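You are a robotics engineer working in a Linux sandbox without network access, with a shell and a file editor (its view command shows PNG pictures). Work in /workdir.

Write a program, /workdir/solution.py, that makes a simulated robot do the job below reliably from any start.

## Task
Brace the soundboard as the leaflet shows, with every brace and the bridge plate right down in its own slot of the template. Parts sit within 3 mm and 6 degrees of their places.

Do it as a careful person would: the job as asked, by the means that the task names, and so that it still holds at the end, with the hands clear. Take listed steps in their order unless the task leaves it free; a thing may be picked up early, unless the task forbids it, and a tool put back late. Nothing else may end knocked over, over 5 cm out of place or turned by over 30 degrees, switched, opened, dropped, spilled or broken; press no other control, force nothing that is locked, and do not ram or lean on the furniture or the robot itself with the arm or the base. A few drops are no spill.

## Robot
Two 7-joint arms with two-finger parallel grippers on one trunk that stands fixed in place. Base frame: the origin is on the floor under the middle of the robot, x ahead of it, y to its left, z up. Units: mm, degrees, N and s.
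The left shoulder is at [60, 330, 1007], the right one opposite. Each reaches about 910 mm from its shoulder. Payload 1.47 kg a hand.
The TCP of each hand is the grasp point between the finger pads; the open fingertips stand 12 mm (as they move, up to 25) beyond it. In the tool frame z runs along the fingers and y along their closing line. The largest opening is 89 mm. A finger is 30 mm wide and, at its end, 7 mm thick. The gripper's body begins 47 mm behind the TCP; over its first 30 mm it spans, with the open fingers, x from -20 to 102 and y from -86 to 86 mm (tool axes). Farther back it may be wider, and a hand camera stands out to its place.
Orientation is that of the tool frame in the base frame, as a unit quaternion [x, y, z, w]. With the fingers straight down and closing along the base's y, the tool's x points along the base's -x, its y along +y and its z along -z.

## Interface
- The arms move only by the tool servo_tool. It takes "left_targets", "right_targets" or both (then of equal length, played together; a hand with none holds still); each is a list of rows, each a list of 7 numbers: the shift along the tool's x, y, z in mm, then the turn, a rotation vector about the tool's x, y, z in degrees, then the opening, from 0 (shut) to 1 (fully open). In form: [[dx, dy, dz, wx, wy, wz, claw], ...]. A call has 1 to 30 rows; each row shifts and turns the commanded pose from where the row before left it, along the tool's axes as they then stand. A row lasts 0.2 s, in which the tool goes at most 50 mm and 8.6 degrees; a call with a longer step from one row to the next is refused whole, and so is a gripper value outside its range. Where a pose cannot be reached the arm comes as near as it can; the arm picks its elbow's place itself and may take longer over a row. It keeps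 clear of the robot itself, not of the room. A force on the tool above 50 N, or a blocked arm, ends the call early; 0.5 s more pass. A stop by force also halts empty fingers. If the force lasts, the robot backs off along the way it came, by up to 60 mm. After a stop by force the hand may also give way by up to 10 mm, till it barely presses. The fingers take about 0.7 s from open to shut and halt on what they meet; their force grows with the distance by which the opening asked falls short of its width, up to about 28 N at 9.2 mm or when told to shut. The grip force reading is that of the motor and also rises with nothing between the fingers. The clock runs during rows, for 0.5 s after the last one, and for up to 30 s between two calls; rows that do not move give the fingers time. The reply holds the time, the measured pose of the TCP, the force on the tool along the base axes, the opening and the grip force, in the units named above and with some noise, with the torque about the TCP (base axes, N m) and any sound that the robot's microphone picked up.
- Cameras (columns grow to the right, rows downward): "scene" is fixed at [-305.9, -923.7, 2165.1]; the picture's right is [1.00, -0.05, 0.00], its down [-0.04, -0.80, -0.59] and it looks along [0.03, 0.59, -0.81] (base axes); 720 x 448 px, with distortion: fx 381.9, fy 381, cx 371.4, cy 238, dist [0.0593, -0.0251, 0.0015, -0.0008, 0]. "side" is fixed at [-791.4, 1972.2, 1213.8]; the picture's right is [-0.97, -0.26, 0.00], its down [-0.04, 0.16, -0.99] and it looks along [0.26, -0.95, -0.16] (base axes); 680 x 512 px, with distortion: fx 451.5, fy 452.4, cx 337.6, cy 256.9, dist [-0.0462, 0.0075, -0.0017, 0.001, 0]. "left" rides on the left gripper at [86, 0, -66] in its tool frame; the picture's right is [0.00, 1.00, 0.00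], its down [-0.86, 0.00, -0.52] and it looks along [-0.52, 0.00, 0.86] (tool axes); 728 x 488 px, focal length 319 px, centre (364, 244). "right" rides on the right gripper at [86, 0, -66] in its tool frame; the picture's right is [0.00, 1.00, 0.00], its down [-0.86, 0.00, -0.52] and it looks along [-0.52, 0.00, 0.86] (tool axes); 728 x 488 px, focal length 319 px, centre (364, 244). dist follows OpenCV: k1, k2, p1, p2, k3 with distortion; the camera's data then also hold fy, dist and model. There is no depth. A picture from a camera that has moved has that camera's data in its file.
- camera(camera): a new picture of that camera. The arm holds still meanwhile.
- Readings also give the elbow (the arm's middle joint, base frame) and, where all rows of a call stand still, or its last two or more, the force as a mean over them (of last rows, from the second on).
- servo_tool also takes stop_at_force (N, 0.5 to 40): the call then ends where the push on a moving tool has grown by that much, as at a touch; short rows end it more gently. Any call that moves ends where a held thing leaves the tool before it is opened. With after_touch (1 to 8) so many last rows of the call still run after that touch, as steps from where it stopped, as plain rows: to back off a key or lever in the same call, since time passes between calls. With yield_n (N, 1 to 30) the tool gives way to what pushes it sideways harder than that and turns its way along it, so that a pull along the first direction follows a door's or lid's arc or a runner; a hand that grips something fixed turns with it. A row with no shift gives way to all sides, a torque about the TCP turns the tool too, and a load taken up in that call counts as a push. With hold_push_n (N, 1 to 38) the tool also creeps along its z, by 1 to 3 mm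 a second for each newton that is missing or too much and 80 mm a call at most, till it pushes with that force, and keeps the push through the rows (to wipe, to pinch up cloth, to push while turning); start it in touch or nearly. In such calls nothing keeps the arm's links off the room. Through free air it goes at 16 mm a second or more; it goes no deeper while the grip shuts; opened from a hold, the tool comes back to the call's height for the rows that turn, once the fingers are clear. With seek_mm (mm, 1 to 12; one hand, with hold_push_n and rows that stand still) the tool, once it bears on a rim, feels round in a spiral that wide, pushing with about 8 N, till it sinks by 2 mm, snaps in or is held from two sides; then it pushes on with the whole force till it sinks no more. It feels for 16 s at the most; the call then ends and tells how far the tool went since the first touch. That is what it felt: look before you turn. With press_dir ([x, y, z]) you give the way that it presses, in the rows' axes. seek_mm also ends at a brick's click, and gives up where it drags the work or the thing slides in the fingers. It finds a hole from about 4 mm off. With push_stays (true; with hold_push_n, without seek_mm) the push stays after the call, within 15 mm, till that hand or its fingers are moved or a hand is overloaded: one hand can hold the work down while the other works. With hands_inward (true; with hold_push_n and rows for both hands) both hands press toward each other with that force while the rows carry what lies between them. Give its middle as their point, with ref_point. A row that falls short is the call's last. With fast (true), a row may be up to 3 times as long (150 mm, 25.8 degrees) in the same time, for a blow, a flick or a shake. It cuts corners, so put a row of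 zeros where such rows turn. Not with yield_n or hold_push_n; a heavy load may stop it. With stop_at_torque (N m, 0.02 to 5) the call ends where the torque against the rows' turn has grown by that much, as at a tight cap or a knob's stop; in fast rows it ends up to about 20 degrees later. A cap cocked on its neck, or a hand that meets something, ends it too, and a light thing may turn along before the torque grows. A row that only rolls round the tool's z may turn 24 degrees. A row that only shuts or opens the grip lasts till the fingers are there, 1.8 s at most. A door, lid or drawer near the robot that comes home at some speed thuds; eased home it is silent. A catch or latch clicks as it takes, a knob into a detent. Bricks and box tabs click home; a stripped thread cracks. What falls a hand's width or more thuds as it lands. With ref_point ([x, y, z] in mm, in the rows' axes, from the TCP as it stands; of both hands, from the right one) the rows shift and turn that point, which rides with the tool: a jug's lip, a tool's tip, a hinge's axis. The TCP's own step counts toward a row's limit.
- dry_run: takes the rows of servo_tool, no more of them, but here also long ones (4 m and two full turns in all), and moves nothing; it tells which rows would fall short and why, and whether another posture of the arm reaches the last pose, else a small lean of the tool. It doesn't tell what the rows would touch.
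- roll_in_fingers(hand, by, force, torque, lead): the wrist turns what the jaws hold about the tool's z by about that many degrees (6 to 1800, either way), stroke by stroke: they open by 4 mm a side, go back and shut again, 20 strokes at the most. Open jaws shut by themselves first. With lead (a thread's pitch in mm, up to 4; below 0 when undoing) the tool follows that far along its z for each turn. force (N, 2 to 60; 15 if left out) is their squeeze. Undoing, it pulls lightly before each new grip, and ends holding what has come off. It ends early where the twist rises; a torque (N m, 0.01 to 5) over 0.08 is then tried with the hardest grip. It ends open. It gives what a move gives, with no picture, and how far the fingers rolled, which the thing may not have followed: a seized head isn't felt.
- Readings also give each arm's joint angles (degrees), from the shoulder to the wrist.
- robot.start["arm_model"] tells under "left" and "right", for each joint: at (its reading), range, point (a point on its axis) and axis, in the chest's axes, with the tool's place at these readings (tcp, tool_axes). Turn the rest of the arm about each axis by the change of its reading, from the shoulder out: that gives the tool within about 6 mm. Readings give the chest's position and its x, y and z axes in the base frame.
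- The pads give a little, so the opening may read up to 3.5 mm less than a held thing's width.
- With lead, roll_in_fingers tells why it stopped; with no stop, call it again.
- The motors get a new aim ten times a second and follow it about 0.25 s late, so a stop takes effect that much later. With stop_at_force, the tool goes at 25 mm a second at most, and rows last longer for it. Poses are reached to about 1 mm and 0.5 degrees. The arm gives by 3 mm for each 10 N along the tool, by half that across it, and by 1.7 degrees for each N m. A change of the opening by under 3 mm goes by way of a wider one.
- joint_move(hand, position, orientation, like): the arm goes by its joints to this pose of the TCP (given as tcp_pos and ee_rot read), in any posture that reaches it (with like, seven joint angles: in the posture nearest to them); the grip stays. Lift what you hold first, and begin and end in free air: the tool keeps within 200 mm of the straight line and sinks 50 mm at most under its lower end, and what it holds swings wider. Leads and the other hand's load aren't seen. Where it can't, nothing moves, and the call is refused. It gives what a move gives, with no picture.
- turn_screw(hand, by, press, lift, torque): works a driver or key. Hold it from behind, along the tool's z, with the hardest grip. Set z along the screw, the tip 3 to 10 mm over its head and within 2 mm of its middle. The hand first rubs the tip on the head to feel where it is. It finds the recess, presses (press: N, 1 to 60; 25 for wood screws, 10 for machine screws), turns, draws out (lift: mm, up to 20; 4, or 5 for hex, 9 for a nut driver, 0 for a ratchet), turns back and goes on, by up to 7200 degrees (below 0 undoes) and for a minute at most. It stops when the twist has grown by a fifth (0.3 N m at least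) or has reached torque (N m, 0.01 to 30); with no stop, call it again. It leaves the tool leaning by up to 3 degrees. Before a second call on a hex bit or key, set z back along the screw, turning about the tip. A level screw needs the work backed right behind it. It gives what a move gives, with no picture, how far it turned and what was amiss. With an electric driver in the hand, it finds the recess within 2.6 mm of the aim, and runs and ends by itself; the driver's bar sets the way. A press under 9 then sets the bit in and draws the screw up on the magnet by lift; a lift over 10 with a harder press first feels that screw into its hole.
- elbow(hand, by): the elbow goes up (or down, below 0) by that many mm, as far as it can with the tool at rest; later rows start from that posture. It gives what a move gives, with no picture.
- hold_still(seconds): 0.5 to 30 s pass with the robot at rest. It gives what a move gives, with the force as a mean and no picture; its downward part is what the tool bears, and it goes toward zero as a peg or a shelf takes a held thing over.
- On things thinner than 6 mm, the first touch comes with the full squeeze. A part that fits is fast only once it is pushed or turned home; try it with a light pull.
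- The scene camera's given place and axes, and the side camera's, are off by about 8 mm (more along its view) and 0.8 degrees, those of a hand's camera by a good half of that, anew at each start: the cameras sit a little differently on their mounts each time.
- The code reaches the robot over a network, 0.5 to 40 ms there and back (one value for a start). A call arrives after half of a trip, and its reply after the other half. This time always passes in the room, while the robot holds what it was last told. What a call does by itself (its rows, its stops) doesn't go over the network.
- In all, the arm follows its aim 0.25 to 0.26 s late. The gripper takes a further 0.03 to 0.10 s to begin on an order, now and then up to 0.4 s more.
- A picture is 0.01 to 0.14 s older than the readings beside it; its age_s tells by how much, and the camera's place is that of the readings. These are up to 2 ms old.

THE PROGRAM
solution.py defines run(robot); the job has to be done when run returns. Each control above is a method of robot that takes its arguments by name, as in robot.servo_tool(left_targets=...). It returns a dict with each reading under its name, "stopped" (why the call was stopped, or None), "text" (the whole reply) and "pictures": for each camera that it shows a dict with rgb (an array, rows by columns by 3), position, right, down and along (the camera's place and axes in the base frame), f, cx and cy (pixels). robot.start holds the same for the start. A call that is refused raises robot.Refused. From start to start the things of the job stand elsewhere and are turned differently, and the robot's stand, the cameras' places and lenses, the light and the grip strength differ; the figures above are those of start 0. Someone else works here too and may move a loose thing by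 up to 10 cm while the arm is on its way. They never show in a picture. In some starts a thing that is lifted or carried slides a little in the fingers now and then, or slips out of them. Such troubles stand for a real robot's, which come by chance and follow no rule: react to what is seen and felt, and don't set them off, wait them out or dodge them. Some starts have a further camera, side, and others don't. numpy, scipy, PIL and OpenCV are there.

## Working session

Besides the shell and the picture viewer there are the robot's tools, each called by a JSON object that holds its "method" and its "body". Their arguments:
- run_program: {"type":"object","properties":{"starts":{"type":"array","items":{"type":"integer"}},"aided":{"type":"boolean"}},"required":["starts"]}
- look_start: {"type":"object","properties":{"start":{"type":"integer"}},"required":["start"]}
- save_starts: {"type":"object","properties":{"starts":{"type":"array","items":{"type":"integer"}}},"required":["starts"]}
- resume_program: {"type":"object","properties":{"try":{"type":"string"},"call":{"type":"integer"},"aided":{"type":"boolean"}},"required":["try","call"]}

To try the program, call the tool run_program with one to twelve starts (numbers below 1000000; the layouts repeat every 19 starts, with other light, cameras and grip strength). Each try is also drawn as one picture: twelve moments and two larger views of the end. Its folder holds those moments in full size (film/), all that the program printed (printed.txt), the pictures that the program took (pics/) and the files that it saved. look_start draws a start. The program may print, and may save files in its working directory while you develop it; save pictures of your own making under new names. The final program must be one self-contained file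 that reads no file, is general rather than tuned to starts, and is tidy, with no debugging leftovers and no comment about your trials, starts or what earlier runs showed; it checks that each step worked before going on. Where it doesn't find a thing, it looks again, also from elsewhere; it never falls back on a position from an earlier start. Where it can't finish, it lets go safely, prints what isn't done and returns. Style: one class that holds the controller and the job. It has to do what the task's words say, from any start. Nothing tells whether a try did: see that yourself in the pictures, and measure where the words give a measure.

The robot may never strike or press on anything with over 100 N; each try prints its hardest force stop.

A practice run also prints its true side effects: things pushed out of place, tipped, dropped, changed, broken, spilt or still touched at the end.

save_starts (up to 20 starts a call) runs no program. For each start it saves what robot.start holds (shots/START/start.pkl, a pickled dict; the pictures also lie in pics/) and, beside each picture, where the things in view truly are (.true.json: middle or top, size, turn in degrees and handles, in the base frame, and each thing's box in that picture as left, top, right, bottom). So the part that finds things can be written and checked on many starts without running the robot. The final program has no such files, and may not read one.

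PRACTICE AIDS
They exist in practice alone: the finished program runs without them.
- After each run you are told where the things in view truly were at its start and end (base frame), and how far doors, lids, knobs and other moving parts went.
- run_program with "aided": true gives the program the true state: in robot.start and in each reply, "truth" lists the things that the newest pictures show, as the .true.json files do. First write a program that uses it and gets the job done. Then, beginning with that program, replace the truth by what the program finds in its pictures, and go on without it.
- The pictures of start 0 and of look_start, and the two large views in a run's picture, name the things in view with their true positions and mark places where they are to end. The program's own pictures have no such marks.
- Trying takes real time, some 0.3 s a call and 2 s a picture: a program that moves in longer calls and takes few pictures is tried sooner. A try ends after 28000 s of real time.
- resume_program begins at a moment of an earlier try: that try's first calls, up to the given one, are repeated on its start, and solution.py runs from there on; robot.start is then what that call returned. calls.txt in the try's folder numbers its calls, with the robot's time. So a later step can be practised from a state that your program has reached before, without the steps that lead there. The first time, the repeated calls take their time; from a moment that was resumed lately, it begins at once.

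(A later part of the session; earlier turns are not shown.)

```bash
cd /workdir && ls -la && wc core.py
```

```text
total 88260
drwxr-xr-x  9 agent agent     4096 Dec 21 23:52 .
drwxr-xr-x 22 root  root      4096 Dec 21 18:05 ..
-rw-r--r--  1 agent agent      890 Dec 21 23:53 b0.txt
-rw-r--r--  1 agent agent      974 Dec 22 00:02 b1.txt
-rw-r--r--  1 agent agent      808 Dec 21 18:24 ba0.npy
-rw-r--r--  1 agent agent     5232 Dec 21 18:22 ba0.py
-rw-r--r--  1 agent agent      808 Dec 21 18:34 ba1.npy
-rw-r--r--  1 agent agent     1338 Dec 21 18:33 ba1.py
-rw-r--r--  1 agent agent     1869 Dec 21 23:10 bench.py
-rw-r--r--  1 agent agent      434 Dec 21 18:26 boards.pkl
-rw-r--r--  1 agent agent      373 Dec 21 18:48 build.py
-rw-r--r--  1 agent agent 44776060 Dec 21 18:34 cams.pkl
-rw-r--r--  1 agent agent 44776060 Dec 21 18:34 cams2.pkl
drwxr-xr-x  2 agent agent     4096 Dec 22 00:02 cases
-rw-r--r--  1 agent agent     1146 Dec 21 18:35 col0.py
-rw-r--r--  1 agent agent    68217 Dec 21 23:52 core.py
-rw-r--r--  1 agent agent    44843 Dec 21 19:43 core_v1.py
-rw-r--r--  1 agent agent    58219 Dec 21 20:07 core_v2.py
-rw-r--r--  1 agent agent    61944 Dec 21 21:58 core_v3.py
-rw-r--r--  1 agent agent    62886 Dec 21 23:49 core_v4.py
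-rw-r--r--  1 agent agent    70200 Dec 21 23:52 dev.py
-rw-r--r--  1 agent agent     1983 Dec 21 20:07 devtail.py
-rw-r--r--  1 agent agent    10802 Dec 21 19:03 e1.py
-rw-r--r--  1 agent agent    11633 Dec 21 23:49 e10.py
-rw-r--r--  1 agent agent     1081 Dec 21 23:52 e11.py
-rw-r--r--  1 agent agent     8805 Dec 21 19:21 e2.py
-rw-r--r--  1 agent agent    32076 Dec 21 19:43 e3.py
-rw-r--r--  1 agent agent    12122 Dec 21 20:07 e4.py
-rw-r--r--  1 agent agent     3918 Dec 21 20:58 e5.py
-rw-r--r--  1 agent agent     8517 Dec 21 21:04 e6.py
-rw-r--r--  1 agent agent     2767 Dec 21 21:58 e7.py
-rw-r--r--  1 agent agent      837 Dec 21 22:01 e8.py
-rw-r--r--  1 agent agent      207 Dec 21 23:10 e9.py
-rw-r--r--  1 agent agent      804 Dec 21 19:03 ed.py
-rw-r--r--  1 agent agent      973 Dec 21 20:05 er0.py
-rw-r--r--  1 agent agent     1045 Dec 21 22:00 gains0.pkl
-rw-r--r--  1 agent agent     1047 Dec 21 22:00 gains1.pkl
-rw-r--r--  1 agent agent     1071 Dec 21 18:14 geo.py
-rw-r--r--  1 agent agent     1958 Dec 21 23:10 harvest.py
-rw-r--r--  1 agent agent      750 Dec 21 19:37 jh.py
-rw-r--r--  1 agent agent      472 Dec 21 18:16 kin.py
-rwxr-xr-x  1 agent agent      122 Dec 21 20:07 lg.sh
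-rwxr-xr-x  1 agent agent      213 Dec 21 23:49 lg2.sh
-rw-r--r--  1 agent agent     2038 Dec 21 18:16 lib0.py
-rw-r--r--  1 agent agent      935 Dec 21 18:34 meas0.py
-rw-r--r--  1 agent agent     2510 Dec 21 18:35 meas1.py
-rw-r--r--  1 agent agent     1378 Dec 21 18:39 meas2.py
-rw-r--r--  1 agent agent      589 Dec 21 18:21 mont.py
-rw-r--r--  1 agent agent      622 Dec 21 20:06 mv.py
drwxr-xr-x  2 agent agent     4096 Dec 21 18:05 pics
-rw-r--r--  1 agent agent      369 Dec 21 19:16 pics.py
-rw-r--r--  1 agent agent     2138 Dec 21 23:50 plan_test.py
-rw-r--r--  1 agent agent      856 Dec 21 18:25 reach0.py
-rw-r--r--  1 agent agent      937 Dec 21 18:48 replay.py
-rw-r--r--  1 agent agent      570 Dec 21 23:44 resume.py
drwxr-xr-x 43 agent agent     4096 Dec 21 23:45 runs
drwxr-xr-x 41 agent agent     4096 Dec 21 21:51 shots
-rw-r--r--  1 agent agent      925 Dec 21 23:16 snap.py
-rw-r--r--  1 agent agent    70200 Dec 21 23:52 solution.py
drwxr-xr-x  3 agent agent     4096 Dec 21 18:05 start0
drwxr-xr-x  2 agent agent     4096 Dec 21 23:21 states
-rw-r--r--  1 agent agent     1578 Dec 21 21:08 stress.py
-rw-r--r--  1 agent agent     2041 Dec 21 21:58 sv.py
-rw-r--r--  1 agent agent      470 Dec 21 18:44 t0.py
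-rw-r--r--  1 agent agent      529 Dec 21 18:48 t1.py
-rw-r--r--  1 agent agent     1015 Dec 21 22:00 t10.py
-rw-r--r--  1 agent agent      892 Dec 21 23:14 t11.py
-rw-r--r--  1 agent agent      961 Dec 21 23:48 t12.py
-rw-r--r--  1 agent agent      364 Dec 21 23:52 t13.py
-rw-r--r--  1 agent agent      794 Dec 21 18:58 t2.py
-rw-r--r--  1 agent agent      933 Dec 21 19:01 t3.py
-rw-r--r--  1 agent agent     2374 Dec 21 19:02 t4.py
-rw-r--r--  1 agent agent      481 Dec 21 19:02 t5.py
-rw-r--r--  1 agent agent      708 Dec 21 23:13 t6.py
-rw-r--r--  1 agent agent     1764 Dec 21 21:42 t7.py
-rw-r--r--  1 agent agent     2049 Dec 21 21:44 t8.py
-rw-r--r--  1 agent agent     1366 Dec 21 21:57 t9.py
-rw-r--r--  1 agent agent      454 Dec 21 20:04 th.py
drwxr-xr-x  2 agent agent     4096 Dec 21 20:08 v
-rw-r--r--  1 agent agent     1183 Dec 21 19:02 vis.py
-rw-r--r--  1 agent agent      986 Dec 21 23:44 x1.py
 1269  8375 68217 core.py
```

```bash
cd /workdir && sed -n 1,420p core.py
```

```text
"""Braces a guitar soundboard in the order of the leaflet.

Poses are 4x4 matrices in the template's frame: its origin is where the two long slots cross, on
the slots' floor, x points away from the robot and z up. A part's frame lies in the middle of its
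underside, with x along it. Lengths are in mm, angles in degrees.
"""
import collections
import functools
import itertools
import re
from types import SimpleNamespace as Record

import cv2
import numpy as np
from numpy.linalg import inv, norm
from scipy.optimize import least_squares
from scipy.spatial.transform import Rotation

NOTCHED, BRIDGING, PLATE = "notched brace", "bridging brace", "bridge plate"
X_BRACES = (NOTCHED, BRIDGING)
# Length, width, height, length of the tapers and height of the ends.
SIZES = {
    NOTCHED: (356, 9, 16.7, 30, 9.8),
    BRIDGING: (356, 9, 16.7, 30, 9.8),
    PLATE: (132, 40, 3, 40, 0),
    "long tone bar": (205, 8, 16, 12.3, 8.6),
    "short tone bar": (160, 8, 16, 12.3, 8.6),
    "finger brace": (74, 8, 16, 10.3, 8.8),
    "wide brace": (230, 13, 16, 12.5, 9.2),
    "stub brace": (50, 8, 16, 7, 8.9),
}
NOTCH_AT, NOTCH_WIDTH = 37.0, 10.0
# The template's slots in the leaflet's order: part, x, y, yaw.
SLOTS = [
    (NOTCHED, -26.15, 26.15, -45),
    (BRIDGING, 26.15, 26.15, -135),
    (PLATE, 0, 63, 0),
    ("long tone bar", -7.36, 147.59, 158.55),
    ("short tone bar", 43.47, 179.25, 158.55),
    ("finger brace", 90.6, 21.47, 155.17),
    ("finger brace", -90.6, 21.47, -155.17),
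    ("wide brace", 0, -163.16, 0),
    ("stub brace", 125.68, 72.52, 155.17),
    ("stub brace", -125.68, 72.52, -155.17),
    ("stub brace", 64.05, -119.1, 90),
    ("stub brace", -64.05, -119.1, 90),
]
# Heights above the slots' floor.
BENCH, REST, BOARD, SLOT_WALL, TEMPLATE = -21.0, -7.0, -3.0, 3.25, 4.6
BOARD_X, BOARD_Y = (-196, 196), (-249, 268.5)
HALF_OUTLINE = np.array([(79, -227), (117, -206), (134, -172), (134, -138), (111, -65), (110, -39), (124, -1),
                         (161, 49), (181, 103), (180, 145), (156, 195), (112, 225), (73, 240), (30, 246)])
SOUNDHOLE_Y, SOUNDHOLE_RADIUS = -88, 52
LEAFLET_X, LEAFLET_HALF_WIDTH = 215, 260
# Colours are balanced so that the template has this brown; the plate's purple then exceeds this level.
TEMPLATE_BROWN, PLATE_PURPLE = np.array([1.27, 1, 0.79]), 0.08
# Shifts along and across a slot at which a part that stays high is tried again.
PROBES = [(-0.8, 0), (0.8, 0), (0, -0.8), (0, 0.8), (-1.6, 0), (1.6, 0), (0, -1.5), (0, 1.5), (-2.6, 0), (2.6, 0),
          (-3.6, 0), (3.6, 0)]
MAX_TRIES = 12
CARRY_HEIGHT, HANDOVER_HEIGHT, SWING_HEIGHT = 36, 75, 135
# How far the fingertips reach below the plate, and how much wider than a part they open to take it and to let it go.
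PLATE_OVERREACH, GRASP_GAP, RELEASE_GAP = 3.5, 10, 7

HANDS = {"left": 1, "right": -1}
FULL_OPENING = 89.0
FINGER_HALF_WIDTH, FINGER_THICKNESS = 15.0, 7.0
WRIST_TO_TCP, WRIST_OFFSET, MIN_STRETCH, MAX_STRETCH = 247.0, 76.0, 300.0, 638.0
CAMERA_MOUNT = np.array([[0, -0.8563, -0.5165, 86], [1, 0, 0, 0], [0, -0.5165, 0.8563, -66], [0, 0, 0, 1]])


def pose(at=(0, 0, 0), yaw=0, pitch=0, roll=0):
    matrix = np.eye(4)
    matrix[:3, :3] = Rotation.from_euler("ZYX", [yaw, pitch, roll], degrees=True).as_matrix()
    matrix[:3, 3] = at
    return matrix


def twist(vector):
    """The pose for a shift followed by a rotation vector."""
    matrix = np.eye(4)
    matrix[:3, :3] = cv2.Rodrigues(np.radians(np.asarray(vector[3:], float)))[0]
    matrix[:3, 3] = vector[:3]
    return matrix


def untwist(matrix):
    return np.r_[matrix[:3, 3], Rotation.from_matrix(matrix[:3, :3]).as_rotvec(degrees=True)]


def apply(matrix, points):
    return np.asarray(points, float) @ matrix[:3, :3].T + matrix[:3, 3]


def raised(matrix, by):
    return pose((0, 0, by)) @ matrix


def at_least(matrix, height):
    return raised(matrix, max(0, height - matrix[2, 3]))


def wrap(angle):
    return (angle + 180) % 360 - 180


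def bearing(vector):
    return np.degrees(np.arctan2(vector[1], vector[0]))


def tool_pose(at, heading, tilt=0):
    """Fingers down with the camera toward the heading; a positive tilt lifts the camera's side."""
    return pose(at, heading, -tilt, 180)


def heading_of(tool):
    return wrap(bearing(tool[:2, 1]) + 90)


def fingertip(opening):
    """How far the fingertips stand beyond the TCP."""
    return np.sqrt(55 ** 2 - (opening - 18) ** 2 / 4) - 30


def tips_at(height, tilt, opening):
    """The tool's pose with the lowest edge of the fingertips at a height over the origin."""
    middle = (0.3 * tilt, 0, height + FINGER_HALF_WIDTH * np.sin(np.radians(abs(tilt))))
    return tool_pose(middle, 0, tilt) @ pose((0, 0, -fingertip(opening)))


def project(view, points):
    """Pixels of points given in the camera's frame."""
    return view.centre + view.f * points[..., :2] / np.maximum(points[..., 2:], 1)


def sample(image, pixels, outside=0.0):
    pixels = pixels.astype(np.float32)
    return cv2.remap(image, pixels[..., 0], pixels[..., 1], cv2.INTER_LINEAR, borderValue=outside)


def grid(xs, ys, z):
    x, y = np.meshgrid(xs, ys)
    return np.stack([x, y, np.full(x.shape, float(z))], -1)


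def plan_outline(kind, margin=0.0):
    """A part's outline from above, counterclockwise."""
    length, width, _, taper, _ = SIZES[kind]
    x, y = length / 2 + margin, width / 2 + margin
    if kind == PLATE:
        return np.array([(taper - x + 0.6 * margin, -y), (x - taper - 0.6 * margin, -y),
                         (x + 1.4 * margin, y), (-x - 1.4 * margin, y)])
    return np.array([(-x, -y), (x, -y), (x, y), (-x, y)])


def draw_outline(image, kind, at, margin, value):
    """Fills a part's outline in a plan with 2 mm to the pixel and the origin in its middle."""
    ring = apply(at, np.c_[plan_outline(kind, margin), np.zeros(4)])[:, :2]
    cv2.fillPoly(image, [np.int32((ring / 2 + np.array(image.shape[::-1]) // 2) * 16)], value, shift=4)


def roll_of(at):
    return np.degrees(np.arctan2(at[2, 1], at[2, 2]))


def quarter_turns(at):
    """By how many quarter turns about its length a part is off upright."""
    return round(roll_of(at) / 90) % 4


def squared(kind, at):
    """A brace's pose once upright fingers have squeezed it: rolled about its middle till a face is level."""
    middle = pose((0, 0, SIZES[kind][2] / 2))
    return at if kind == PLATE else at @ middle @ pose(roll=90 * quarter_turns(at) - roll_of(at)) @ inv(middle)


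def underside(kind, quarters):
    """The frame of the face that a part lies on after so many quarter turns, and its width and height then."""
    width, height = SIZES[kind][1:3]
    across, tall = (height, width) if quarters % 2 else (width, height)
    return pose((0, 0, height / 2), roll=-90 * quarters) @ pose((0, 0, -tall / 2)), across, tall


def distance_to(part, points):
    """How far points are from a part's bounding box."""
    size = np.array(SIZES[part.kind][:3])
    return norm(np.maximum(np.abs(apply(inv(part.pose), points) - (0, 0, size[2] / 2)) - size / 2, 0), axis=-1)


def distance_to_board(points):
    points, (low, high) = np.asarray(points)[..., :2], np.array([BOARD_X, BOARD_Y]).T
    return norm(points - np.clip(points, low, high), axis=-1)


def on_board(points):
    return distance_to_board(points) == 0


@functools.lru_cache(None)
def template_distances():
    """The distance from the template in a plan with 1 mm to the pixel and the origin at 300, 300."""
    free = np.ones((601, 601), np.uint8)
    cv2.fillPoly(free, [np.int32(np.r_[HALF_OUTLINE, HALF_OUTLINE[::-1] * (-1, 1)] + 300)], 0)
    cv2.circle(free, (300, 300 + SOUNDHOLE_Y), SOUNDHOLE_RADIUS, 1, -1)
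    return cv2.distanceTransform(free, cv2.DIST_L2, 5)


def distance_to_steps(points):
    """How far points are from the edge of the board or the template that rises above them."""
    template = sample(template_distances(), points[None, :, :2] + 300, 100)[0]
    return np.select([points[:, 2] < BOARD - 1.5, points[:, 2] < TEMPLATE - 1.5],
                     [distance_to_board(points), template], np.inf)


def spread(start, end, spacing, inset):
    length = norm(end - start)
    inset = min(inset, length / 3)
    steps = np.linspace(inset, length - inset, int(np.clip(length / spacing, 3, 100))) / length
    return start + steps[:, None] * (end - start)


@functools.lru_cache(None)
def solid_edges(kind):
    """Points on a part's edges, the edges' directions and the normals of the two faces at each."""
    length, width, height, taper, end = SIZES[kind]
    if kind == PLATE:
        ring, depth = np.c_[plan_outline(kind), np.zeros(4)], np.array([0.0, 0, height])
    else:
        x = length / 2
        profile = [(-x, 0), (x, 0), (x, end), (x - taper, height), (taper - x, height), (-x, end)]
        ring, depth = np.array([(u, width / 2, h) for u, h in profile]), np.array([0.0, -width, 0])
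    cap, following = depth / norm(depth), np.roll(ring, -1, 0)
    sides = np.cross(following - ring, cap)
    sides /= norm(sides, axis=1, keepdims=True)
    rows = []
    for a, b, side, before in zip(ring, following, sides, np.roll(sides, 1, 0)):
        for start, stop, faces in ((a, b, (side, -cap)), (a + depth, b + depth, (side, cap)),
                                   (a, a + depth, (side, before))):
            rows += [(p, (stop - start) / norm(stop - start), *faces) for p in spread(start, stop, 3, 2)]
    return np.array(rows).transpose(1, 0, 2)


def outline_edges(kind, eye, up):
    """A part's outline as seen from eye: points, directions along and directions outward."""
    points, along, first, second = solid_edges(kind)
    keep = (((eye - points) * first).sum(1) > 0) != (((eye - points) * second).sum(1) > 0)
    return points[keep], along[keep], (first + second)[keep]


def top_edges(kind, eye, up):
    """The rims of a part's upward faces, which are lit best."""
    points, along, first, second = solid_edges(kind)
    swap = (second @ up > first @ up)[:, None]
    upper, lower = np.where(swap, second, first), np.where(swap, first, second)
    sight = (eye - points) / norm(eye - points, axis=1, keepdims=True)
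    keep = (upper @ up > 0.6) & ((upper - lower) @ up > 0.5) & ((sight * upper).sum(1) > 0.25)
    outward = lower - upper * (lower * upper).sum(1, keepdims=True)
    return points[keep], along[keep], outward[keep]


@functools.lru_cache(None)
def slot_rims():
    rows = []
    for kind, x, y, yaw in SLOTS:
        ring = apply(pose((x, y, 0), yaw), np.c_[plan_outline(kind, 0.5), np.zeros(4)])
        for a, b in zip(ring, np.roll(ring, -1, 0)):
            along = (b - a) / norm(b - a)
            rows += [(p, along, np.cross(along, (0, 0, 1))) for p in spread(a, b, 5, 4) if norm(p) > 16]
    return np.array(rows).transpose(1, 0, 2)


def slot_edges(eye, up):
    """Where the slots' floor ends for the eye: under a near wall's top, at a far wall's foot."""
    points, along, outward = slot_rims()
    slant = ((eye - points) * outward).sum(1) / eye[2]
    points = points + np.outer(slant > 0, (0, 0, SLOT_WALL))
    keep = (slant < 0.9) & (slant > -1.2)
    return points[keep], along[keep], outward[keep]


def cues_for(kind, at):
    """The edges by which a part is recognised, each with the signal that falls off across them."""
    outline, top = functools.partial(outline_edges, kind), functools.partial(top_edges, kind)
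    ends = apply(at, [(SIZES[kind][0] * share, 0, 0) for share in (-0.5, 0, 0.5)])
    return [(outline, "purple") if kind == PLATE else (top, "pale")] + [(outline, "warm")] * (not on_board(ends).any())


def trace(view, image, to_camera, edges, reach):
    """Seeks across each model edge, within reach mm, the place where the image falls off most."""
    points, along, outward = edges
    local = apply(to_camera, points)
    pixels = project(view, local)
    seen = (local[:, 2] > 25) & (sample(view.clear, pixels[None])[0] > 0.99) if len(points) else []
    if not np.any(seen):
        return None
    points, pixels, scale = points[seen], pixels[seen], view.f / local[seen, 2]
    tangent = project(view, apply(to_camera, points + along[seen])) - pixels
    tangent /= norm(tangent, axis=1, keepdims=True) + 1e-9
    normal = tangent[:, ::-1] * (1, -1)
    away = project(view, apply(to_camera, points + outward[seen])) - pixels
    normal *= np.sign((normal * away).sum(1, keepdims=True))
    span = np.maximum(reach * scale, 1.8)
    offsets = span[:, None] * np.linspace(-1, 1, 33)
    line = pixels[:, None] + offsets[..., None] * normal[:, None]
    fall = sum(sample(image, line + (k * tangent - normal)[:, None])
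               - sample(image, line + (k * tangent + normal)[:, None]) for k in (-1, 0, 1)) / 3
    peak, rows = fall.argmax(1), np.arange(len(fall))
    found = (peak > 0) & (peak < 32) & (fall.max(1) > 0.04)
    peak = np.clip(peak, 1, 31)
    a, b, c = (fall[rows, peak + k] for k in (-1, 0, 1))
    offset = offsets[rows, peak] + span / 32 * np.clip((a - c) / np.minimum(a - 2 * b + c, -1e-6), -1, 1)
    return Record(view=view, points=points, normal=normal, scale=scale, found=found, offset=offset,
                  pixels=pixels + offset[:, None] * normal)


def fit_edges(cues, guess, views, freedom, reaches=(3, 1.5, 1)):
    """Moves a model till its edges lie on those of the pictures.

    freedom says how far each of the pose's six components may be off. Gives the pose, the share
    of the best cue's points in view that the pictures bear out, and the number of such points.
    """
    freedom = np.asarray(freedom, float)
    free, change = freedom > 0, np.zeros(6)

    def traces(model, signal, reach):
        placed = guess @ twist(change)
        for view in views:
            to_camera = inv(view.camera) @ placed
            edges = model(inv(to_camera)[:3, 3], placed[2, :3])
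            result = trace(view, getattr(view, signal), to_camera, edges, reach)
            if result:
                yield result

    def residuals(values, seen, softness):
        change[free] = values
        placed = guess @ twist(change)
        errors = [((project(t.view, apply(inv(t.view.camera) @ placed, t.points)) - t.pixels)
                   * t.normal).sum(1)[t.found] / softness for t in seen]
        return np.concatenate(errors + [values / freedom[free]])

    def verdict(model, signal):
        bleed = 0.7 * (signal == "purple")
        return [good for t in traces(model, signal, 1.5 + bleed)
                for good in t.found & (np.abs(t.offset) < 0.6 + bleed + 0.35 * t.scale)]

    for reach in reaches:
        arguments = ([t for cue in cues for t in traces(*cue, reach)], 0.25 + 0.15 * reach)
        change[free] = least_squares(residuals, change[free], args=arguments, loss="soft_l1", max_nfev=12).x
    verdicts = [verdict(*cue) for cue in cues]
    return Record(pose=guess @ twist(change), support=max(sum(v) / max(len(v), 1) for v in verdicts),
                  count=int(max(map(sum, verdicts))))


def opened(mask, size):
    return cv2.morphologyEx(mask.astype(np.uint8), cv2.MORPH_OPEN, np.ones((size, size)))


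def blobs(mask, places):
    """The places of each patch of a mask; patches a notch's width apart count as one."""
    count, labels = cv2.connectedComponents(cv2.dilate(mask, np.ones((15, 15))))
    return [places[(labels == label) & (mask > 0)] for label in range(1, count)]


def bars(points):
    """Splits points of a plan into straight bars and yields each one's pose, length and width."""
    turns = np.radians(np.arange(0, 180))
    while len(points) > 120:
        across = points @ np.array([-np.sin(turns), np.cos(turns)])
        low = across.min(0)
        counts = [np.convolve(np.bincount(column.astype(int), minlength=9), np.ones(9), "valid")
                  for column in (across - low).T]
        best = int(np.argmax([c.max() for c in counts]))
        member = np.abs(across[:, best] - low[best] - counts[best].argmax() - 4.5) < 6
        for _ in range(3):
            centre = points[member].mean(0)
            axes = np.linalg.svd(points[member] - centre, full_matrices=False)[2]
            u, v = ((points - centre) @ axes.T).T
            inside = np.sort(u[np.abs(v) < 4])
            run, bridged = (max(np.split(inside, np.flatnonzero(np.diff(inside) > gap) + 1), key=len)
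                            for gap in (3, NOTCH_WIDTH + 5))
            if abs(np.ptp(bridged) - SIZES[BRIDGING][0]) < 10:
                run = bridged
            member = (np.abs(v) < 11) & (u >= run[0] - 2) & (u <= run[-1] + 2)
        length = run[-1] - run[0] + 1
        yield centre + axes[0] * (run[0] + run[-1]) / 2, bearing(axes[0]), length, member.sum() / length
        points = points[~member]


def best_matches(plan, kind, count):
    """The places where a plan, with 2 mm to the pixel, looks most like a part: column, row and yaw."""
    yaws = np.arange(0, 360, 6) if kind == PLATE else np.arange(0, 180, 2)
    scores = []
    for yaw in yaws:
        pattern = np.zeros((SIZES[kind][0] // 4 * 2 + 31,) * 2, np.float32)
        for shift, margin, value in ((0, 13, -0.3), (-14, 2, -1.5), (14, 2, -1.5), (0, 5, 0), (0, 0, 1)):
            draw_outline(pattern, kind, pose(yaw=yaw) @ pose((shift, 0, 0)), margin, value)
        scores.append(cv2.filter2D(plan, -1, pattern / pattern.clip(0).sum(), borderType=cv2.BORDER_CONSTANT))
    score, turn = np.max(scores, 0), np.argmax(scores, 0)
    for _ in range(count):
        _, best, _, (u, v) = cv2.minMaxLoc(score)
        if best > 0.15:
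            dbg("match", best, u, v, yaws[turn[v, u]])  # dbg
            yield u, v, yaws[turn[v, u]]
        cv2.circle(score, (u, v), 6 + SIZES[kind][0] // 12, 0, -1)


class Bracer:
    """Finds the template and the parts with the hand cameras and sets each part into its slot."""

    def __init__(self, robot):
        self.robot = robot
        self.readings = dict(robot.start)
        self.opening = {hand: FULL_OPENING for hand in HANDS}
        self.mount = {hand: CAMERA_MOUNT.copy() for hand in HANDS}
        self.gains = {hand: np.ones(3, np.float32) for hand in HANDS}
        self.shoulder = {hand: np.add(robot.start["chest position"], robot.start["arm_model"][hand]["point"][0])
                         for hand in HANDS}
        self.template = {hand: np.eye(4) for hand in HANDS}
        self.aim = {hand: self.measured(hand) for hand in HANDS}
        self.parked = set()
```

```bash
cd /workdir && sed -n 420,860p core.py
```

```text
        self.parked = set()
        self.loose = []
        self.placed = []
        self.failed = []

    # ---- Moving ----

    def measured(self, hand):
        """The tool's pose in the base frame."""
        matrix = np.eye(4)
        matrix[:3, :3] = Rotation.from_quat(self.readings[hand + "_ee_rot"]).as_matrix()
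        matrix[:3, 3] = self.readings[hand + "_tcp_pos"]
        return matrix

    def tool(self, hand):
        return inv(self.template[hand]) @ self.measured(hand)

    def azimuth(self, hand, target):
        return bearing(target[:3, 3] - self.shoulder[hand])

    def outward(self, hand, spot):
        return bearing(spot - apply(inv(self.template[hand]), self.shoulder[hand]))

    def strain(self, hand, tool):
        """How far the arm stretches and the wrist rolls for a pose of the tool."""
        target = self.template[hand] @ tool
        wrist = target[:3, 3] - WRIST_TO_TCP * target[:3, 2] - self.shoulder[hand]
        axial = wrist @ target[:3, 2]
        stretch = np.hypot(axial, np.sqrt(wrist @ wrist - axial ** 2) - WRIST_OFFSET)
        return stretch, abs(wrap(heading_of(target) - self.azimuth(hand, target)))

    def rows(self, hand, targets, step, turn, level):
        """Rows that take the tool through the targets without passing the wrist's end stop.

        With level, the tool swings about the vertical, as a held part needs; else about its own axis.
        """
        here = self.aim[hand]
        facing = self.azimuth(hand, here) + HANDS[hand] * self.readings[hand + "_joint angles"][6]
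        heading = facing + wrap(heading_of(here) - facing)
        rows = []
        for target in targets:
            start, target = here, self.template[hand] @ target
            azimuth = self.azimuth(hand, target)
            swing = wrap(heading_of(target) - heading)
            if abs(heading + swing - azimuth) > 190:
                swing -= 360 * np.sign(heading + swing - azimuth)
            lean = untwist(inv(start) @ pose(yaw=-swing) @ target if level else target @ pose(yaw=swing) @ inv(start))[3:]
            shift = target[:3, 3] - start[:3, 3]
            count = int(np.ceil(max(norm(shift) / step, (abs(swing) + norm(lean)) / turn, 1)))
            for share in np.arange(1, count + 1) / count:
                leaning = twist(np.r_[0, 0, 0, share * lean])
                there = pose(yaw=share * swing) @ start @ leaning if level else leaning @ start @ pose(yaw=-share * swing)
                there[:3, 3] = start[:3, 3] + share * shift
                rows.append([*map(float, untwist(inv(here) @ there)), self.opening[hand] / FULL_OPENING])
                here = there
            heading += swing
        return rows

    def servo(self, hand, rows, **options):
        """Plays rows and keeps track of the commanded pose; tells whether they ran to their end."""
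        for first in range(0, len(rows), 30):
            batch = rows[first:first + 30]
            self.readings.update(self.robot.servo_tool(**{hand + "_targets": batch}, **options))
            path = list(itertools.accumulate([twist(row[:6]) for row in batch], np.matmul, initial=self.aim[hand]))
            actual, stopped = self.measured(hand), self.readings["stopped"]
            if stopped:
                row = re.search(r"row (\d+).*on the row's line", stopped)
                path.append(actual)
                if row:
                    start, step = path[int(row[1]) - 1], np.array(batch[int(row[1]) - 1][:6])
                    share = untwist(inv(start) @ actual)[:3] @ step[:3] / max(step[:3] @ step[:3], 0.01)
                    path[-1] = start @ twist(np.r_[share * step[:3], np.clip(share, 0, 1) * step[3:]])
            error = untwist(inv(path[-1]) @ actual)
            astray = "out of reach" in self.readings["text"] or norm(error[:3]) > 7 or norm(error[3:]) > 3
            if astray: dbg("ASTRAY", error, [l for l in self.readings["text"].split("\n") if "reach" in l], self.readings[hand + "_joint angles"])  # dbg
            self.aim[hand] = actual if astray else path[-1] @ twist(error * (0 if stopped else 0.35))
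            if stopped or astray:
                return False
        return True

    def move(self, hand, *targets, opening=None, step=40.0, turn=8.0, **options):
        """Takes the tool through the targets; tells whether it got to the last one."""
        if opening is not None:
            self.opening[hand] = opening
        self.parked.discard(hand)
        through = self.servo(hand, self.rows(hand, targets, step, turn, self.opening[hand] == 0), **options)
        error = untwist(inv(targets[-1]) @ self.tool(hand))  # dbg
        dbg("move", hand, P(self.tool(hand)), "err", error, "F", self.readings[hand + "_force"], "w", self.readings[hand + "_gripper_width"], "q7", self.readings[hand + "_joint angles"][6], "t", self.readings["time_s"], (self.readings["stopped"] or "")[:60])  # dbg
        return through

    def settle_arm(self, hand, target):
        """Takes the tool up and, by the joints, over a pose, into a posture with the elbow up."""
        if self.tool(hand)[2, 3] < SWING_HEIGHT - 5:
            self.move(hand, at_least(self.tool(hand), SWING_HEIGHT), step=25)
        goal = self.template[hand] @ at_least(target, SWING_HEIGHT)
        azimuth = self.azimuth(hand, goal)
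        like = [-HANDS[hand] * azimuth, 25, -10, 90, 5, 65, HANDS[hand] * wrap(heading_of(goal) - azimuth)]
        try:
            self.readings.update(self.robot.joint_move(
                hand=hand, position=goal[:3, 3].tolist(), like=[float(angle) for angle in like],
                orientation=Rotation.from_matrix(goal[:3, :3]).as_quat().tolist()))
        except self.robot.Refused:
            dbg("REFUSED", traceback.format_exc()[-200:])  # dbg
            return
        dbg("joint move", hand, untwist(inv(goal) @ self.measured(hand)), self.readings[hand + "_joint angles"], self.readings["time_s"], self.readings["stopped"])  # dbg
        self.aim[hand] = self.measured(hand)

    def set_fingers(self, hand, opening):
        self.opening[hand] = opening
        self.readings.update(self.robot.servo_tool(**{hand + "_targets": [[0, 0, 0, 0, 0, 0, opening / FULL_OPENING]] * 2}))

    def reachable(self, hand, *targets):
        """Tells whether the arm, from its present posture, can carry a part through the targets."""
        text = self.robot.dry_run(**{hand + "_targets": self.rows(hand, targets, 60, 25, True)[:30]})["text"]
        if "fall short" in text: dbg("dry", text)  # dbg
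        return "fall short" not in text

    def park(self, hand):
        """Takes an arm up and aside, out of the other one's way."""
        if hand not in self.parked:
            aside = tool_pose(self.shoulder[hand] + (430, 280 * HANDS[hand], 10), 0)
            self.travel(hand, inv(self.template[hand]) @ aside)
            self.parked.add(hand)

    def use(self, hand):
        for other in HANDS:
            if other != hand:
                self.park(other)

    def travel(self, hand, target, opening=FULL_OPENING):
        """Takes the empty hand to a pose, clear above everything that lies on the bench."""
        for attempt in range(2):
            if attempt or abs(self.readings[hand + "_joint angles"][2]) > 50:
                self.settle_arm(hand, target)
            stops = [at_least(end, 75) for end in (self.tool(hand), target) if end[2, 3] < 70]
            if self.move(hand, *stops, target, opening=opening):
                return True
        return False

    # ---- Seeing ----

    def view_of(self, hand, picture):
        """Prepares a picture of a hand camera: its pose, what the gripper hides, and its signals."""
        rgb = (cv2.GaussianBlur(picture["rgb"].astype(np.float32), (0, 0), 0.6) + 1) * self.gains[hand]
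        red, green, blue = cv2.split(rgb)
        white = np.percentile(rgb.max(2), 97)
        ratio = red / blue
        mat = (ratio < 0.78) & (blue > 0.3 * white)
        bench = np.median(ratio[mat]) if mat.sum() > 3000 else 0.6
        view = Record(hand=hand, rgb=rgb, f=picture["f"], centre=np.array([picture["cx"], picture["cy"]], float),
                      measured=self.measured(hand), camera=self.tool(hand) @ self.mount[hand],
                      pale=rgb.min(2) / white, warm=(red - bench * blue) / white * 1.5,
                      wood=ratio / bench - 1, tone=cv2.GaussianBlur(blue / green, (0, 0), 0.8),
                      purple=cv2.GaussianBlur(np.log(red * blue / green ** 2), (0, 0), 0.8))
        clear = np.zeros(red.shape, np.uint8)
        clear[5:450, 5:-5] = 1
        gap = self.readings[hand + "_gripper_width"]
        tip, half = fingertip(gap), gap / 2
        for side in (-1, 1):
            for sections in ([(half, tip), (half + 8, tip), (half + 15, tip - 18), (half + 16, tip - 45), (half, tip - 45)],
                             [(half + 22, tip - 38), (half - 1, tip - 38), (8, -50), (62, -50)]):
                corners = [(x, side * y, z) for y, z in sections for x in (-16, 16)]
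                pixels = project(view, apply(inv(self.mount[hand]), corners))
                cv2.fillConvexPoly(clear, cv2.convexHull(pixels.astype(np.int32)), 0)
        view.clear = cv2.erode(clear, np.ones((9, 9))).astype(np.float32)
        return view

    def picture(self, hand):
        self.readings.update(self.robot.hold_still(seconds=0.5))
        self.readings.update(self.robot.camera(camera=hand))
        return dbg_picture(self.view_of(hand, self.readings["pictures"][hand]))  # dbg
        return self.view_of(hand, self.readings["pictures"][hand])

    def viewpoint(self, hand, spot, heading, distance, tilt=0, aside=0):
        """A tool pose that shows the spot in the clear part of the picture, leaning as far as reach demands."""
        tool = tool_pose((0, 0, 0), heading, tilt)
        tool[:3, 3] = spot - tool[:3, :3] @ apply(self.mount[hand], (aside, -0.22 * distance, distance))
        outward = self.outward(hand, spot)
        for lean in range(0, 55, 5):
            leaning = pose(spot, outward, -lean) @ inv(pose(spot, outward)) @ tool
            lowest = apply(leaning, [(x, y, 25) for x in (-15, 15) for y in (-50, 50)])[:, 2].min()
            leaning = raised(leaning, max(0, 40 - lowest))
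            if self.strain(hand, leaning)[0] < MAX_STRETCH - 10:
                break
        return leaning

    def look(self, hand, spot, heading, distance, tilt=0, aside=0):
        self.use(hand)
        self.travel(hand, self.viewpoint(hand, np.asarray(spot, float), heading, distance, tilt, aside))
        return self.picture(hand)

    def match_template(self, view):
        """The best match of the slot pattern in a picture, as a score and a pose in the base frame."""
        xs, ys = np.arange(100, 1150, 2.0), np.arange(-700, 700, 2.0)
        to_camera = inv(view.measured @ self.mount[view.hand])
        best = (0, None)
        for height in self.shoulder[view.hand][2] - np.arange(200, 320, 15):
            local = apply(to_camera, grid(xs, ys, height))
            plan = sample(view.pale, project(view, local), 0.4)
            plan -= cv2.GaussianBlur(plan, (0, 0), 5)
            for yaw in range(-21, 22, 3):
                pattern = np.zeros((241, 201), np.float32)
                for kind, x, y, turn in SLOTS:
                    draw_outline(pattern, kind, pose(yaw=yaw) @ pose((x, y, 0), turn), 0, 1)
                pattern -= cv2.GaussianBlur(pattern, (0, 0), 5)
                _, score, _, (u, v) = cv2.minMaxLoc(cv2.matchTemplate(plan, pattern, cv2.TM_CCORR_NORMED))
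                if score > best[0]:
                    best = (score, pose((xs[u + 100], ys[v + 120], height), yaw))
        return best

    def find_template(self):
        """Finds the template in the first pictures, or else from other places."""
        def views():
            for hand in HANDS:
                yield self.view_of(hand, self.robot.start["pictures"][hand])
            for hand, across in itertools.product(HANDS, (250, 450)):
                self.use(hand)
                self.move(hand, tool_pose(self.shoulder[hand] + (400, -across * HANDS[hand], 40), 0, 45))
                yield self.picture(hand)

        for view in views():
            score, guess = self.match_template(view)
            if guess is not None:
                fit = fit_edges([(slot_edges, "pale")], guess, [view], (15, 15, 15, 1, 1, 3), (8, 4, 2, 1.5))
                dbg("template", view.hand, score, P(guess), P(fit.pose), fit.support, fit.count)  # dbg
                if fit.support > 0.6 and fit.count > 200:
                    self.template = {hand: pose(fit.pose[:3, 3], bearing(fit.pose[:2, 0])) for hand in HANDS}
                    return
        raise RuntimeError("the template was not found")

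    def calibrate(self, hand):
        """Works out how a camera sits on its hand, its colour balance, and where the template lies for that arm."""
        side, first, shots = HANDS[hand], self.template[hand], []

        def residuals(values):
            mount, template = CAMERA_MOUNT @ twist(values[:6]), first @ twist(values[6:])
            errors = [(project(view, apply(inv(view.measured @ mount) @ template, points)) - pixels).ravel()
                      for view, points, pixels in shots]
            return np.concatenate(errors + [values / (6, 6, 6, 0.6, 0.6, 0.6, 15, 15, 15, 0.1, 0.1, 2)])

        for x, y, heading, distance, tilt in ((-20, 20, -90 * side, 290, 0), (-30, 50 * side, -90 * side, 170, -12),
                                              (-20, 30 * side, 0, 220, 30), (-50, 50 * side, 0, 170, 0),
                                              (-30, 50 * side, 90 * side, 170, 0), (-20, 20, 90 * side, 250, 25)):
            view = self.look(hand, (x, y, 0), heading, distance, tilt)
            fit = fit_edges([(slot_edges, "pale")], np.eye(4), [view], (10, 10, 10, 1, 1, 1), (16, 8, 4, 2, 1))
            dbg("calib view", view.n, untwist(fit.pose), fit.support, fit.count)  # dbg
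            if fit.support > 0.6 and fit.count > 120:
                to_camera = inv(view.camera) @ fit.pose
                points = trace(view, view.pale, to_camera, slot_edges(inv(to_camera)[:3, 3], None), 1).points[::8]
                shots.append((view, points, project(view, apply(to_camera, points))))
                result = least_squares(residuals, np.zeros(12), loss="soft_l1")
                self.mount[hand], self.template[hand] = CAMERA_MOUNT @ twist(result.x[:6]), first @ twist(result.x[6:])
                dbg("calib", hand, result.x, "rms", np.sqrt(np.mean(result.fun[:-12] ** 2)), P(self.template[hand]))  # dbg
        if len(shots) < 4:
            raise RuntimeError(f"the {hand} camera could not be calibrated")
        self.gains[hand] = np.float32(TEMPLATE_BROWN / np.median([self.template_colour(shot[0]) for shot in shots], 0))
        dbg("gains", hand, self.gains[hand])  # dbg

    @staticmethod
    def template_colour(view):
        """The template's colour in a picture, relative to its green."""
        places = grid(np.arange(-110, 110, 4), np.arange(-200, 220, 4), TEMPLATE)
        pixels = project(view, apply(inv(view.camera), places))
        colours = sample(view.rgb, pixels)[sample(view.clear, pixels) > 0.99]
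        return np.median(colours / colours[:, 1:2], 0)

    @staticmethod
    def plan_map(views, signal, xs, ys, heights):
        """What each view shows at each place of a plan, at each of the heights; masked where it is hidden."""
        layers = []
        for view, height in itertools.product(views, heights):
            local = apply(inv(view.camera), grid(xs, ys, height))
            pixels = project(view, local)
            hidden = (sample(view.clear, pixels) < 0.99) | (local[..., 2] < 25)
            layers.append(np.ma.array(sample(getattr(view, signal), pixels), mask=hidden))
        return np.ma.stack(layers)

    @staticmethod
    def refine(kind, at, views, reach=3):
        """Fits a loose part to pictures, keeping its height and its slope."""
        vertical = np.abs(at[2, :3]) > 0.7
        return fit_edges(cues_for(kind, at), at, views, np.r_[reach * ~vertical, 3 * vertical], (reach, reach / 2, 1.5, 1))

    @staticmethod
    def read_notch(at, views, kinds):
        """Tells the two long braces and their ends apart by where the side face is broken; gives kind and pose."""
        scores = {}
        for kind, end in itertools.product(kinds, (1, -1)):
            contrasts, heights = [], (11, 13, 15) if kind == NOTCHED else (1, 3, 5)
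            for view in views:
                to_camera = inv(view.camera) @ at
                eye = inv(to_camera)[:3, 3]
                if abs(eye[1]) < 0.2 * eye[2]:
                    continue
                points = [[(end * NOTCH_AT + u + k, np.sign(eye[1]) * 4.5, h) for h in heights for k in (-2, 0, 2)]
                          for u in (-12, 0, 12)]
                pixels = project(view, apply(to_camera, points))
                if sample(view.clear, pixels).min() > 0.99:
                    before, middle, after = sample(view.rgb, pixels)
                    contrasts.append(min(norm(middle - other, axis=1).mean() for other in (before, after)))
            scores[kind, end] = np.mean(contrasts) if contrasts else 0
        dbg("notch", scores)  # dbg
        kind, end = max(scores, key=scores.get)
        return kind, at @ pose(yaw=0 if end > 0 else 180)

    def list_loose(self, kind, seen, views=()):
        self.loose.append(Record(kind=kind, pose=squared(kind, seen), seen=seen, views=list(views)))

    def survey(self, hand):
        """Looks over the bench on a hand's side of the board and lists the parts there."""
        side = HANDS[hand]
        edge = BOARD_Y[side > 0]
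        views = [self.look(hand, (10, edge + side * out, BENCH), heading * side, 320)
                 for out, heading in ((70, 90), (230, 90), (260, -90), (90, -90))]
        self.loose = [part for part in self.loose if side * (part.pose[1, 3] - edge) < 0]
        xs, ys = np.arange(BOARD_X[0] - 80.0, 380), edge + side * np.arange(3.0, 480)
        places = grid(xs, ys, 0)[..., :2]
        level = self.plan_map(views, "wood", xs, ys, (BENCH + 1, BENCH + 7.5))
        mat = np.zeros(places.shape[:2], np.uint8)
        cv2.fillConvexPoly(mat, cv2.convexHull(cv2.findNonZero(opened((level.min(0) < 0.2).filled(False), 25))), 1)
        wood = (level.min(0) > 0.45).filled(False) & (cv2.erode(mat, np.ones((7, 7))) > 0)
        plate = ((self.plan_map(views, "purple", xs, ys, (REST + 3,)).mean(0) > PLATE_PURPLE)
                 & (self.plan_map(views, "wood", xs, ys, (REST + 3,)).min(0) > 0.45)).filled(False)
        dbg_image("survey", np.dstack([wood * 255, plate * 255, mat * 80]))  # dbg
        for points in blobs(opened(plate, 9) & mat, places):
            if 2200 < len(points) < 4800:
                centre = points.mean(0)
                yaw = bearing(np.linalg.svd(points - centre, full_matrices=False)[2][0])
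                guesses = [pose((*centre, REST), yaw + turn) @ pose((0, -2.5, 0)) for turn in (0, 180)]
                fit = max((self.refine(PLATE, guess, views, 6) for guess in guesses), key=lambda f: f.support)
                dbg("plate", len(points), P(fit.pose), fit.support, fit.count)  # dbg
                if fit.support > 0.45:
                    self.list_loose(PLATE, fit.pose, views)
        wood &= cv2.dilate(opened(wood, 23), np.ones((7, 7))) == 0
        for points in blobs(opened(wood, 3), places):
            for centre, yaw, length, width in bars(points):
                kind = min((k for k in SIZES if k != PLATE), key=lambda k: abs(SIZES[k][0] - length))
                if abs(SIZES[kind][0] - length) > 12:
                    dbg("bar?", centre, yaw, length, width)  # dbg
                    continue
                fit = self.refine(kind, pose((*centre, BENCH), yaw), views, 4)
                if kind in X_BRACES:
                    kind, fit.pose = self.read_notch(fit.pose, views, X_BRACES)
                dbg("bar", kind, centre, yaw, length, width, P(fit.pose), fit.support, fit.count)  # dbg
                if fit.support > 0.65:
                    self.list_loose(kind, fit.pose, views)

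    def views_around(self, spot, distance):
        """Four pictures of a spot from four sides."""
        hand = "left" if apply(self.template["left"], spot)[1] > 0 else "right"
        return [self.look(hand, spot, heading, distance, aside=side * 0.3 * distance)
                for heading, side in ((90, 1), (90, -1), (-90, 1), (-90, -1))]

    def matter(self, kind, views, xs, ys, heights):
        """For each height and place of a plan, whether all views show a part's colour there and no known part."""
        for view in views:
            tones = self.plan_map([view], "tone", np.arange(*BOARD_X, 8), np.arange(*BOARD_Y, 8), [0]).compressed()
            ground = np.median(tones) if len(tones) > 200 else 0
            own = view.purple > PLATE_PURPLE if kind == PLATE else (view.pale > 0.52) & (view.tone > ground + 0.045)
            view.match = (own & (view.wood > 0.45)).astype(np.float32)
        layers = []
        for height in heights:
            places, votes = grid(xs, ys, height), self.plan_map(views, "match", xs, ys, [height])
            free = ~on_board(places) | (height > (BOARD if kind == PLATE else TEMPLATE))
            free &= (places[..., 0] < LEAFLET_X) | (np.abs(places[..., 1]) > LEAFLET_HALF_WIDTH)
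            for part in self.loose + self.placed:
                free &= distance_to(part, places) > 3
            layers.append(votes.min(0).filled(0) * (votes.count(0) > 1) * free)
        return np.float32(layers)

    def candidates(self, kind, views, spot):
        """Fits a part, in each way that it may lie, to the likeliest places around a spot."""
        length = SIZES[kind][0]
        xs, ys = (middle + np.arange(-150 - length / 2, 150 + length / 2, 2) for middle in spot[:2])
        heights = np.arange(BENCH + 3, 44, 2.5)
        matter = self.matter(kind, views, xs, ys, heights)
        dbg_image("search", matter.max(0) * 255)  # dbg
        layer, row, column = np.nonzero(matter > 0.5)
        points = np.c_[xs[column], ys[row], heights[layer]]
        for u, v, yaw in best_matches(cv2.GaussianBlur(matter.max(0), (0, 0), 1), kind, 6):
            along, across, height = apply(inv(pose((xs[u], ys[v], 0), yaw)), points).T
            member = (np.abs(along) < 0.45 * length) & (np.abs(across) < SIZES[kind][1] / 2 + 4)
            if member.sum() < 20:
                continue
            slope, middle = np.polyfit(along[member], height[member], 1)
            for quarters, up in itertools.product((0,) if kind == PLATE else range(4), (-2, 3)):
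                frame, _, tall = underside(kind, quarters)
                guess = (pose((xs[u], ys[v], middle + up), yaw, -np.degrees(np.arctan(slope)))
                         @ pose((0, 0, -tall)) @ inv(frame))
                fit = fit_edges(cues_for(kind, guess), guess, views, (5, 5, 5, 8, 4, 4), (6, 3, 1.5, 1))
                axis = apply(fit.pose, [(length * share, 0, SIZES[kind][2] / 2) for share in (0, -0.3, 0.3)])
                floor = BOARD if on_board(axis[0]) else BENCH
                taken = any(np.median(distance_to(part, axis)) < 1.5 for part in self.loose + self.placed)
                dbg("   guess", quarters, P(guess), P(fit.pose), fit.support, fit.count, taken)  # dbg
                if axis[0, 2] - tall / 2 > floor - 3 and not taken:
                    yield fit

    def search(self, kind, spot):
        """Looks for a part that lies in any way near a spot, and lists it; tells whether it was found."""
        length = SIZES[kind][0]
        views = self.views_around(np.array([spot[0], spot[1], -5]), 230 + length / 4)
        best = max((fit for fit in self.candidates(kind, views, spot)
                    if fit.support > (0.6 if kind == PLATE else 0.8) and fit.count > 1.5 * length),
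                   key=lambda fit: fit.support * fit.count, default=None)
        dbg_truth(self, views[0].hand, None, kind)  # dbg
        if best is None:
            dbg("NOT FOUND", kind, spot)  # dbg
            return False
        found = kind
        if kind in X_BRACES:
            unknown = set(X_BRACES) - {part.kind for part in self.loose + self.placed} | {kind}
            found, best.pose = self.read_notch(best.pose, views, unknown)
        dbg("FOUND", found, P(best.pose), "centre", apply(best.pose, (0, 0, SIZES[kind][2] / 2)), best.support, best.count, [v.n for v in views])  # dbg
        self.list_loose(found, best.pose, views)
        return found == kind

    def search_everywhere(self, kind):
        for hand in HANDS:
            self.survey(hand)
        spots = itertools.product((0, -330, 350, -170, 170, -470, 490), (-80, 80))
        if not (any(part.kind == kind for part in self.loose) or any(self.search(kind, (x, y)) for y, x in spots)):
            raise RuntimeError(f"no {kind} was found")

    @staticmethod
    def seated(kind, slot, views):
        """Tells whether the pictures show a part right down in its slot."""
        flat = kind == PLATE
        fit = fit_edges(cues_for(kind, slot), slot, views, (2, 2, 2, 0, 2, 2))
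        ends = apply(inv(slot) @ fit.pose, [(SIZES[kind][0] * share, 0, 0) for share in (-0.5, 0.5)])
        dbg("seated?", kind, [v.n for v in views], untwist(inv(slot) @ fit.pose), "ends", ends[:, 2], fit.support, fit.count)  # dbg
        return (fit.support > (0.65 if flat else 0.8) and fit.count > 30 and abs(ends[:, 0].mean()) < 4
                and np.abs(ends[:, 1]).max() < 2 and -3.5 < ends[:, 2].min() and ends[:, 2].max() < (4.2 if flat else 1.8))

    # ---- Planning ----

    @staticmethod
    def grips(kind, quarters, offsets):
        """The ways to hold a part: the tool's pose in its frame, the width and depth of the hold, and a cost.

        On a brace that stands upright, the fingertips stay just clear of the template once it is seated.
        """
```

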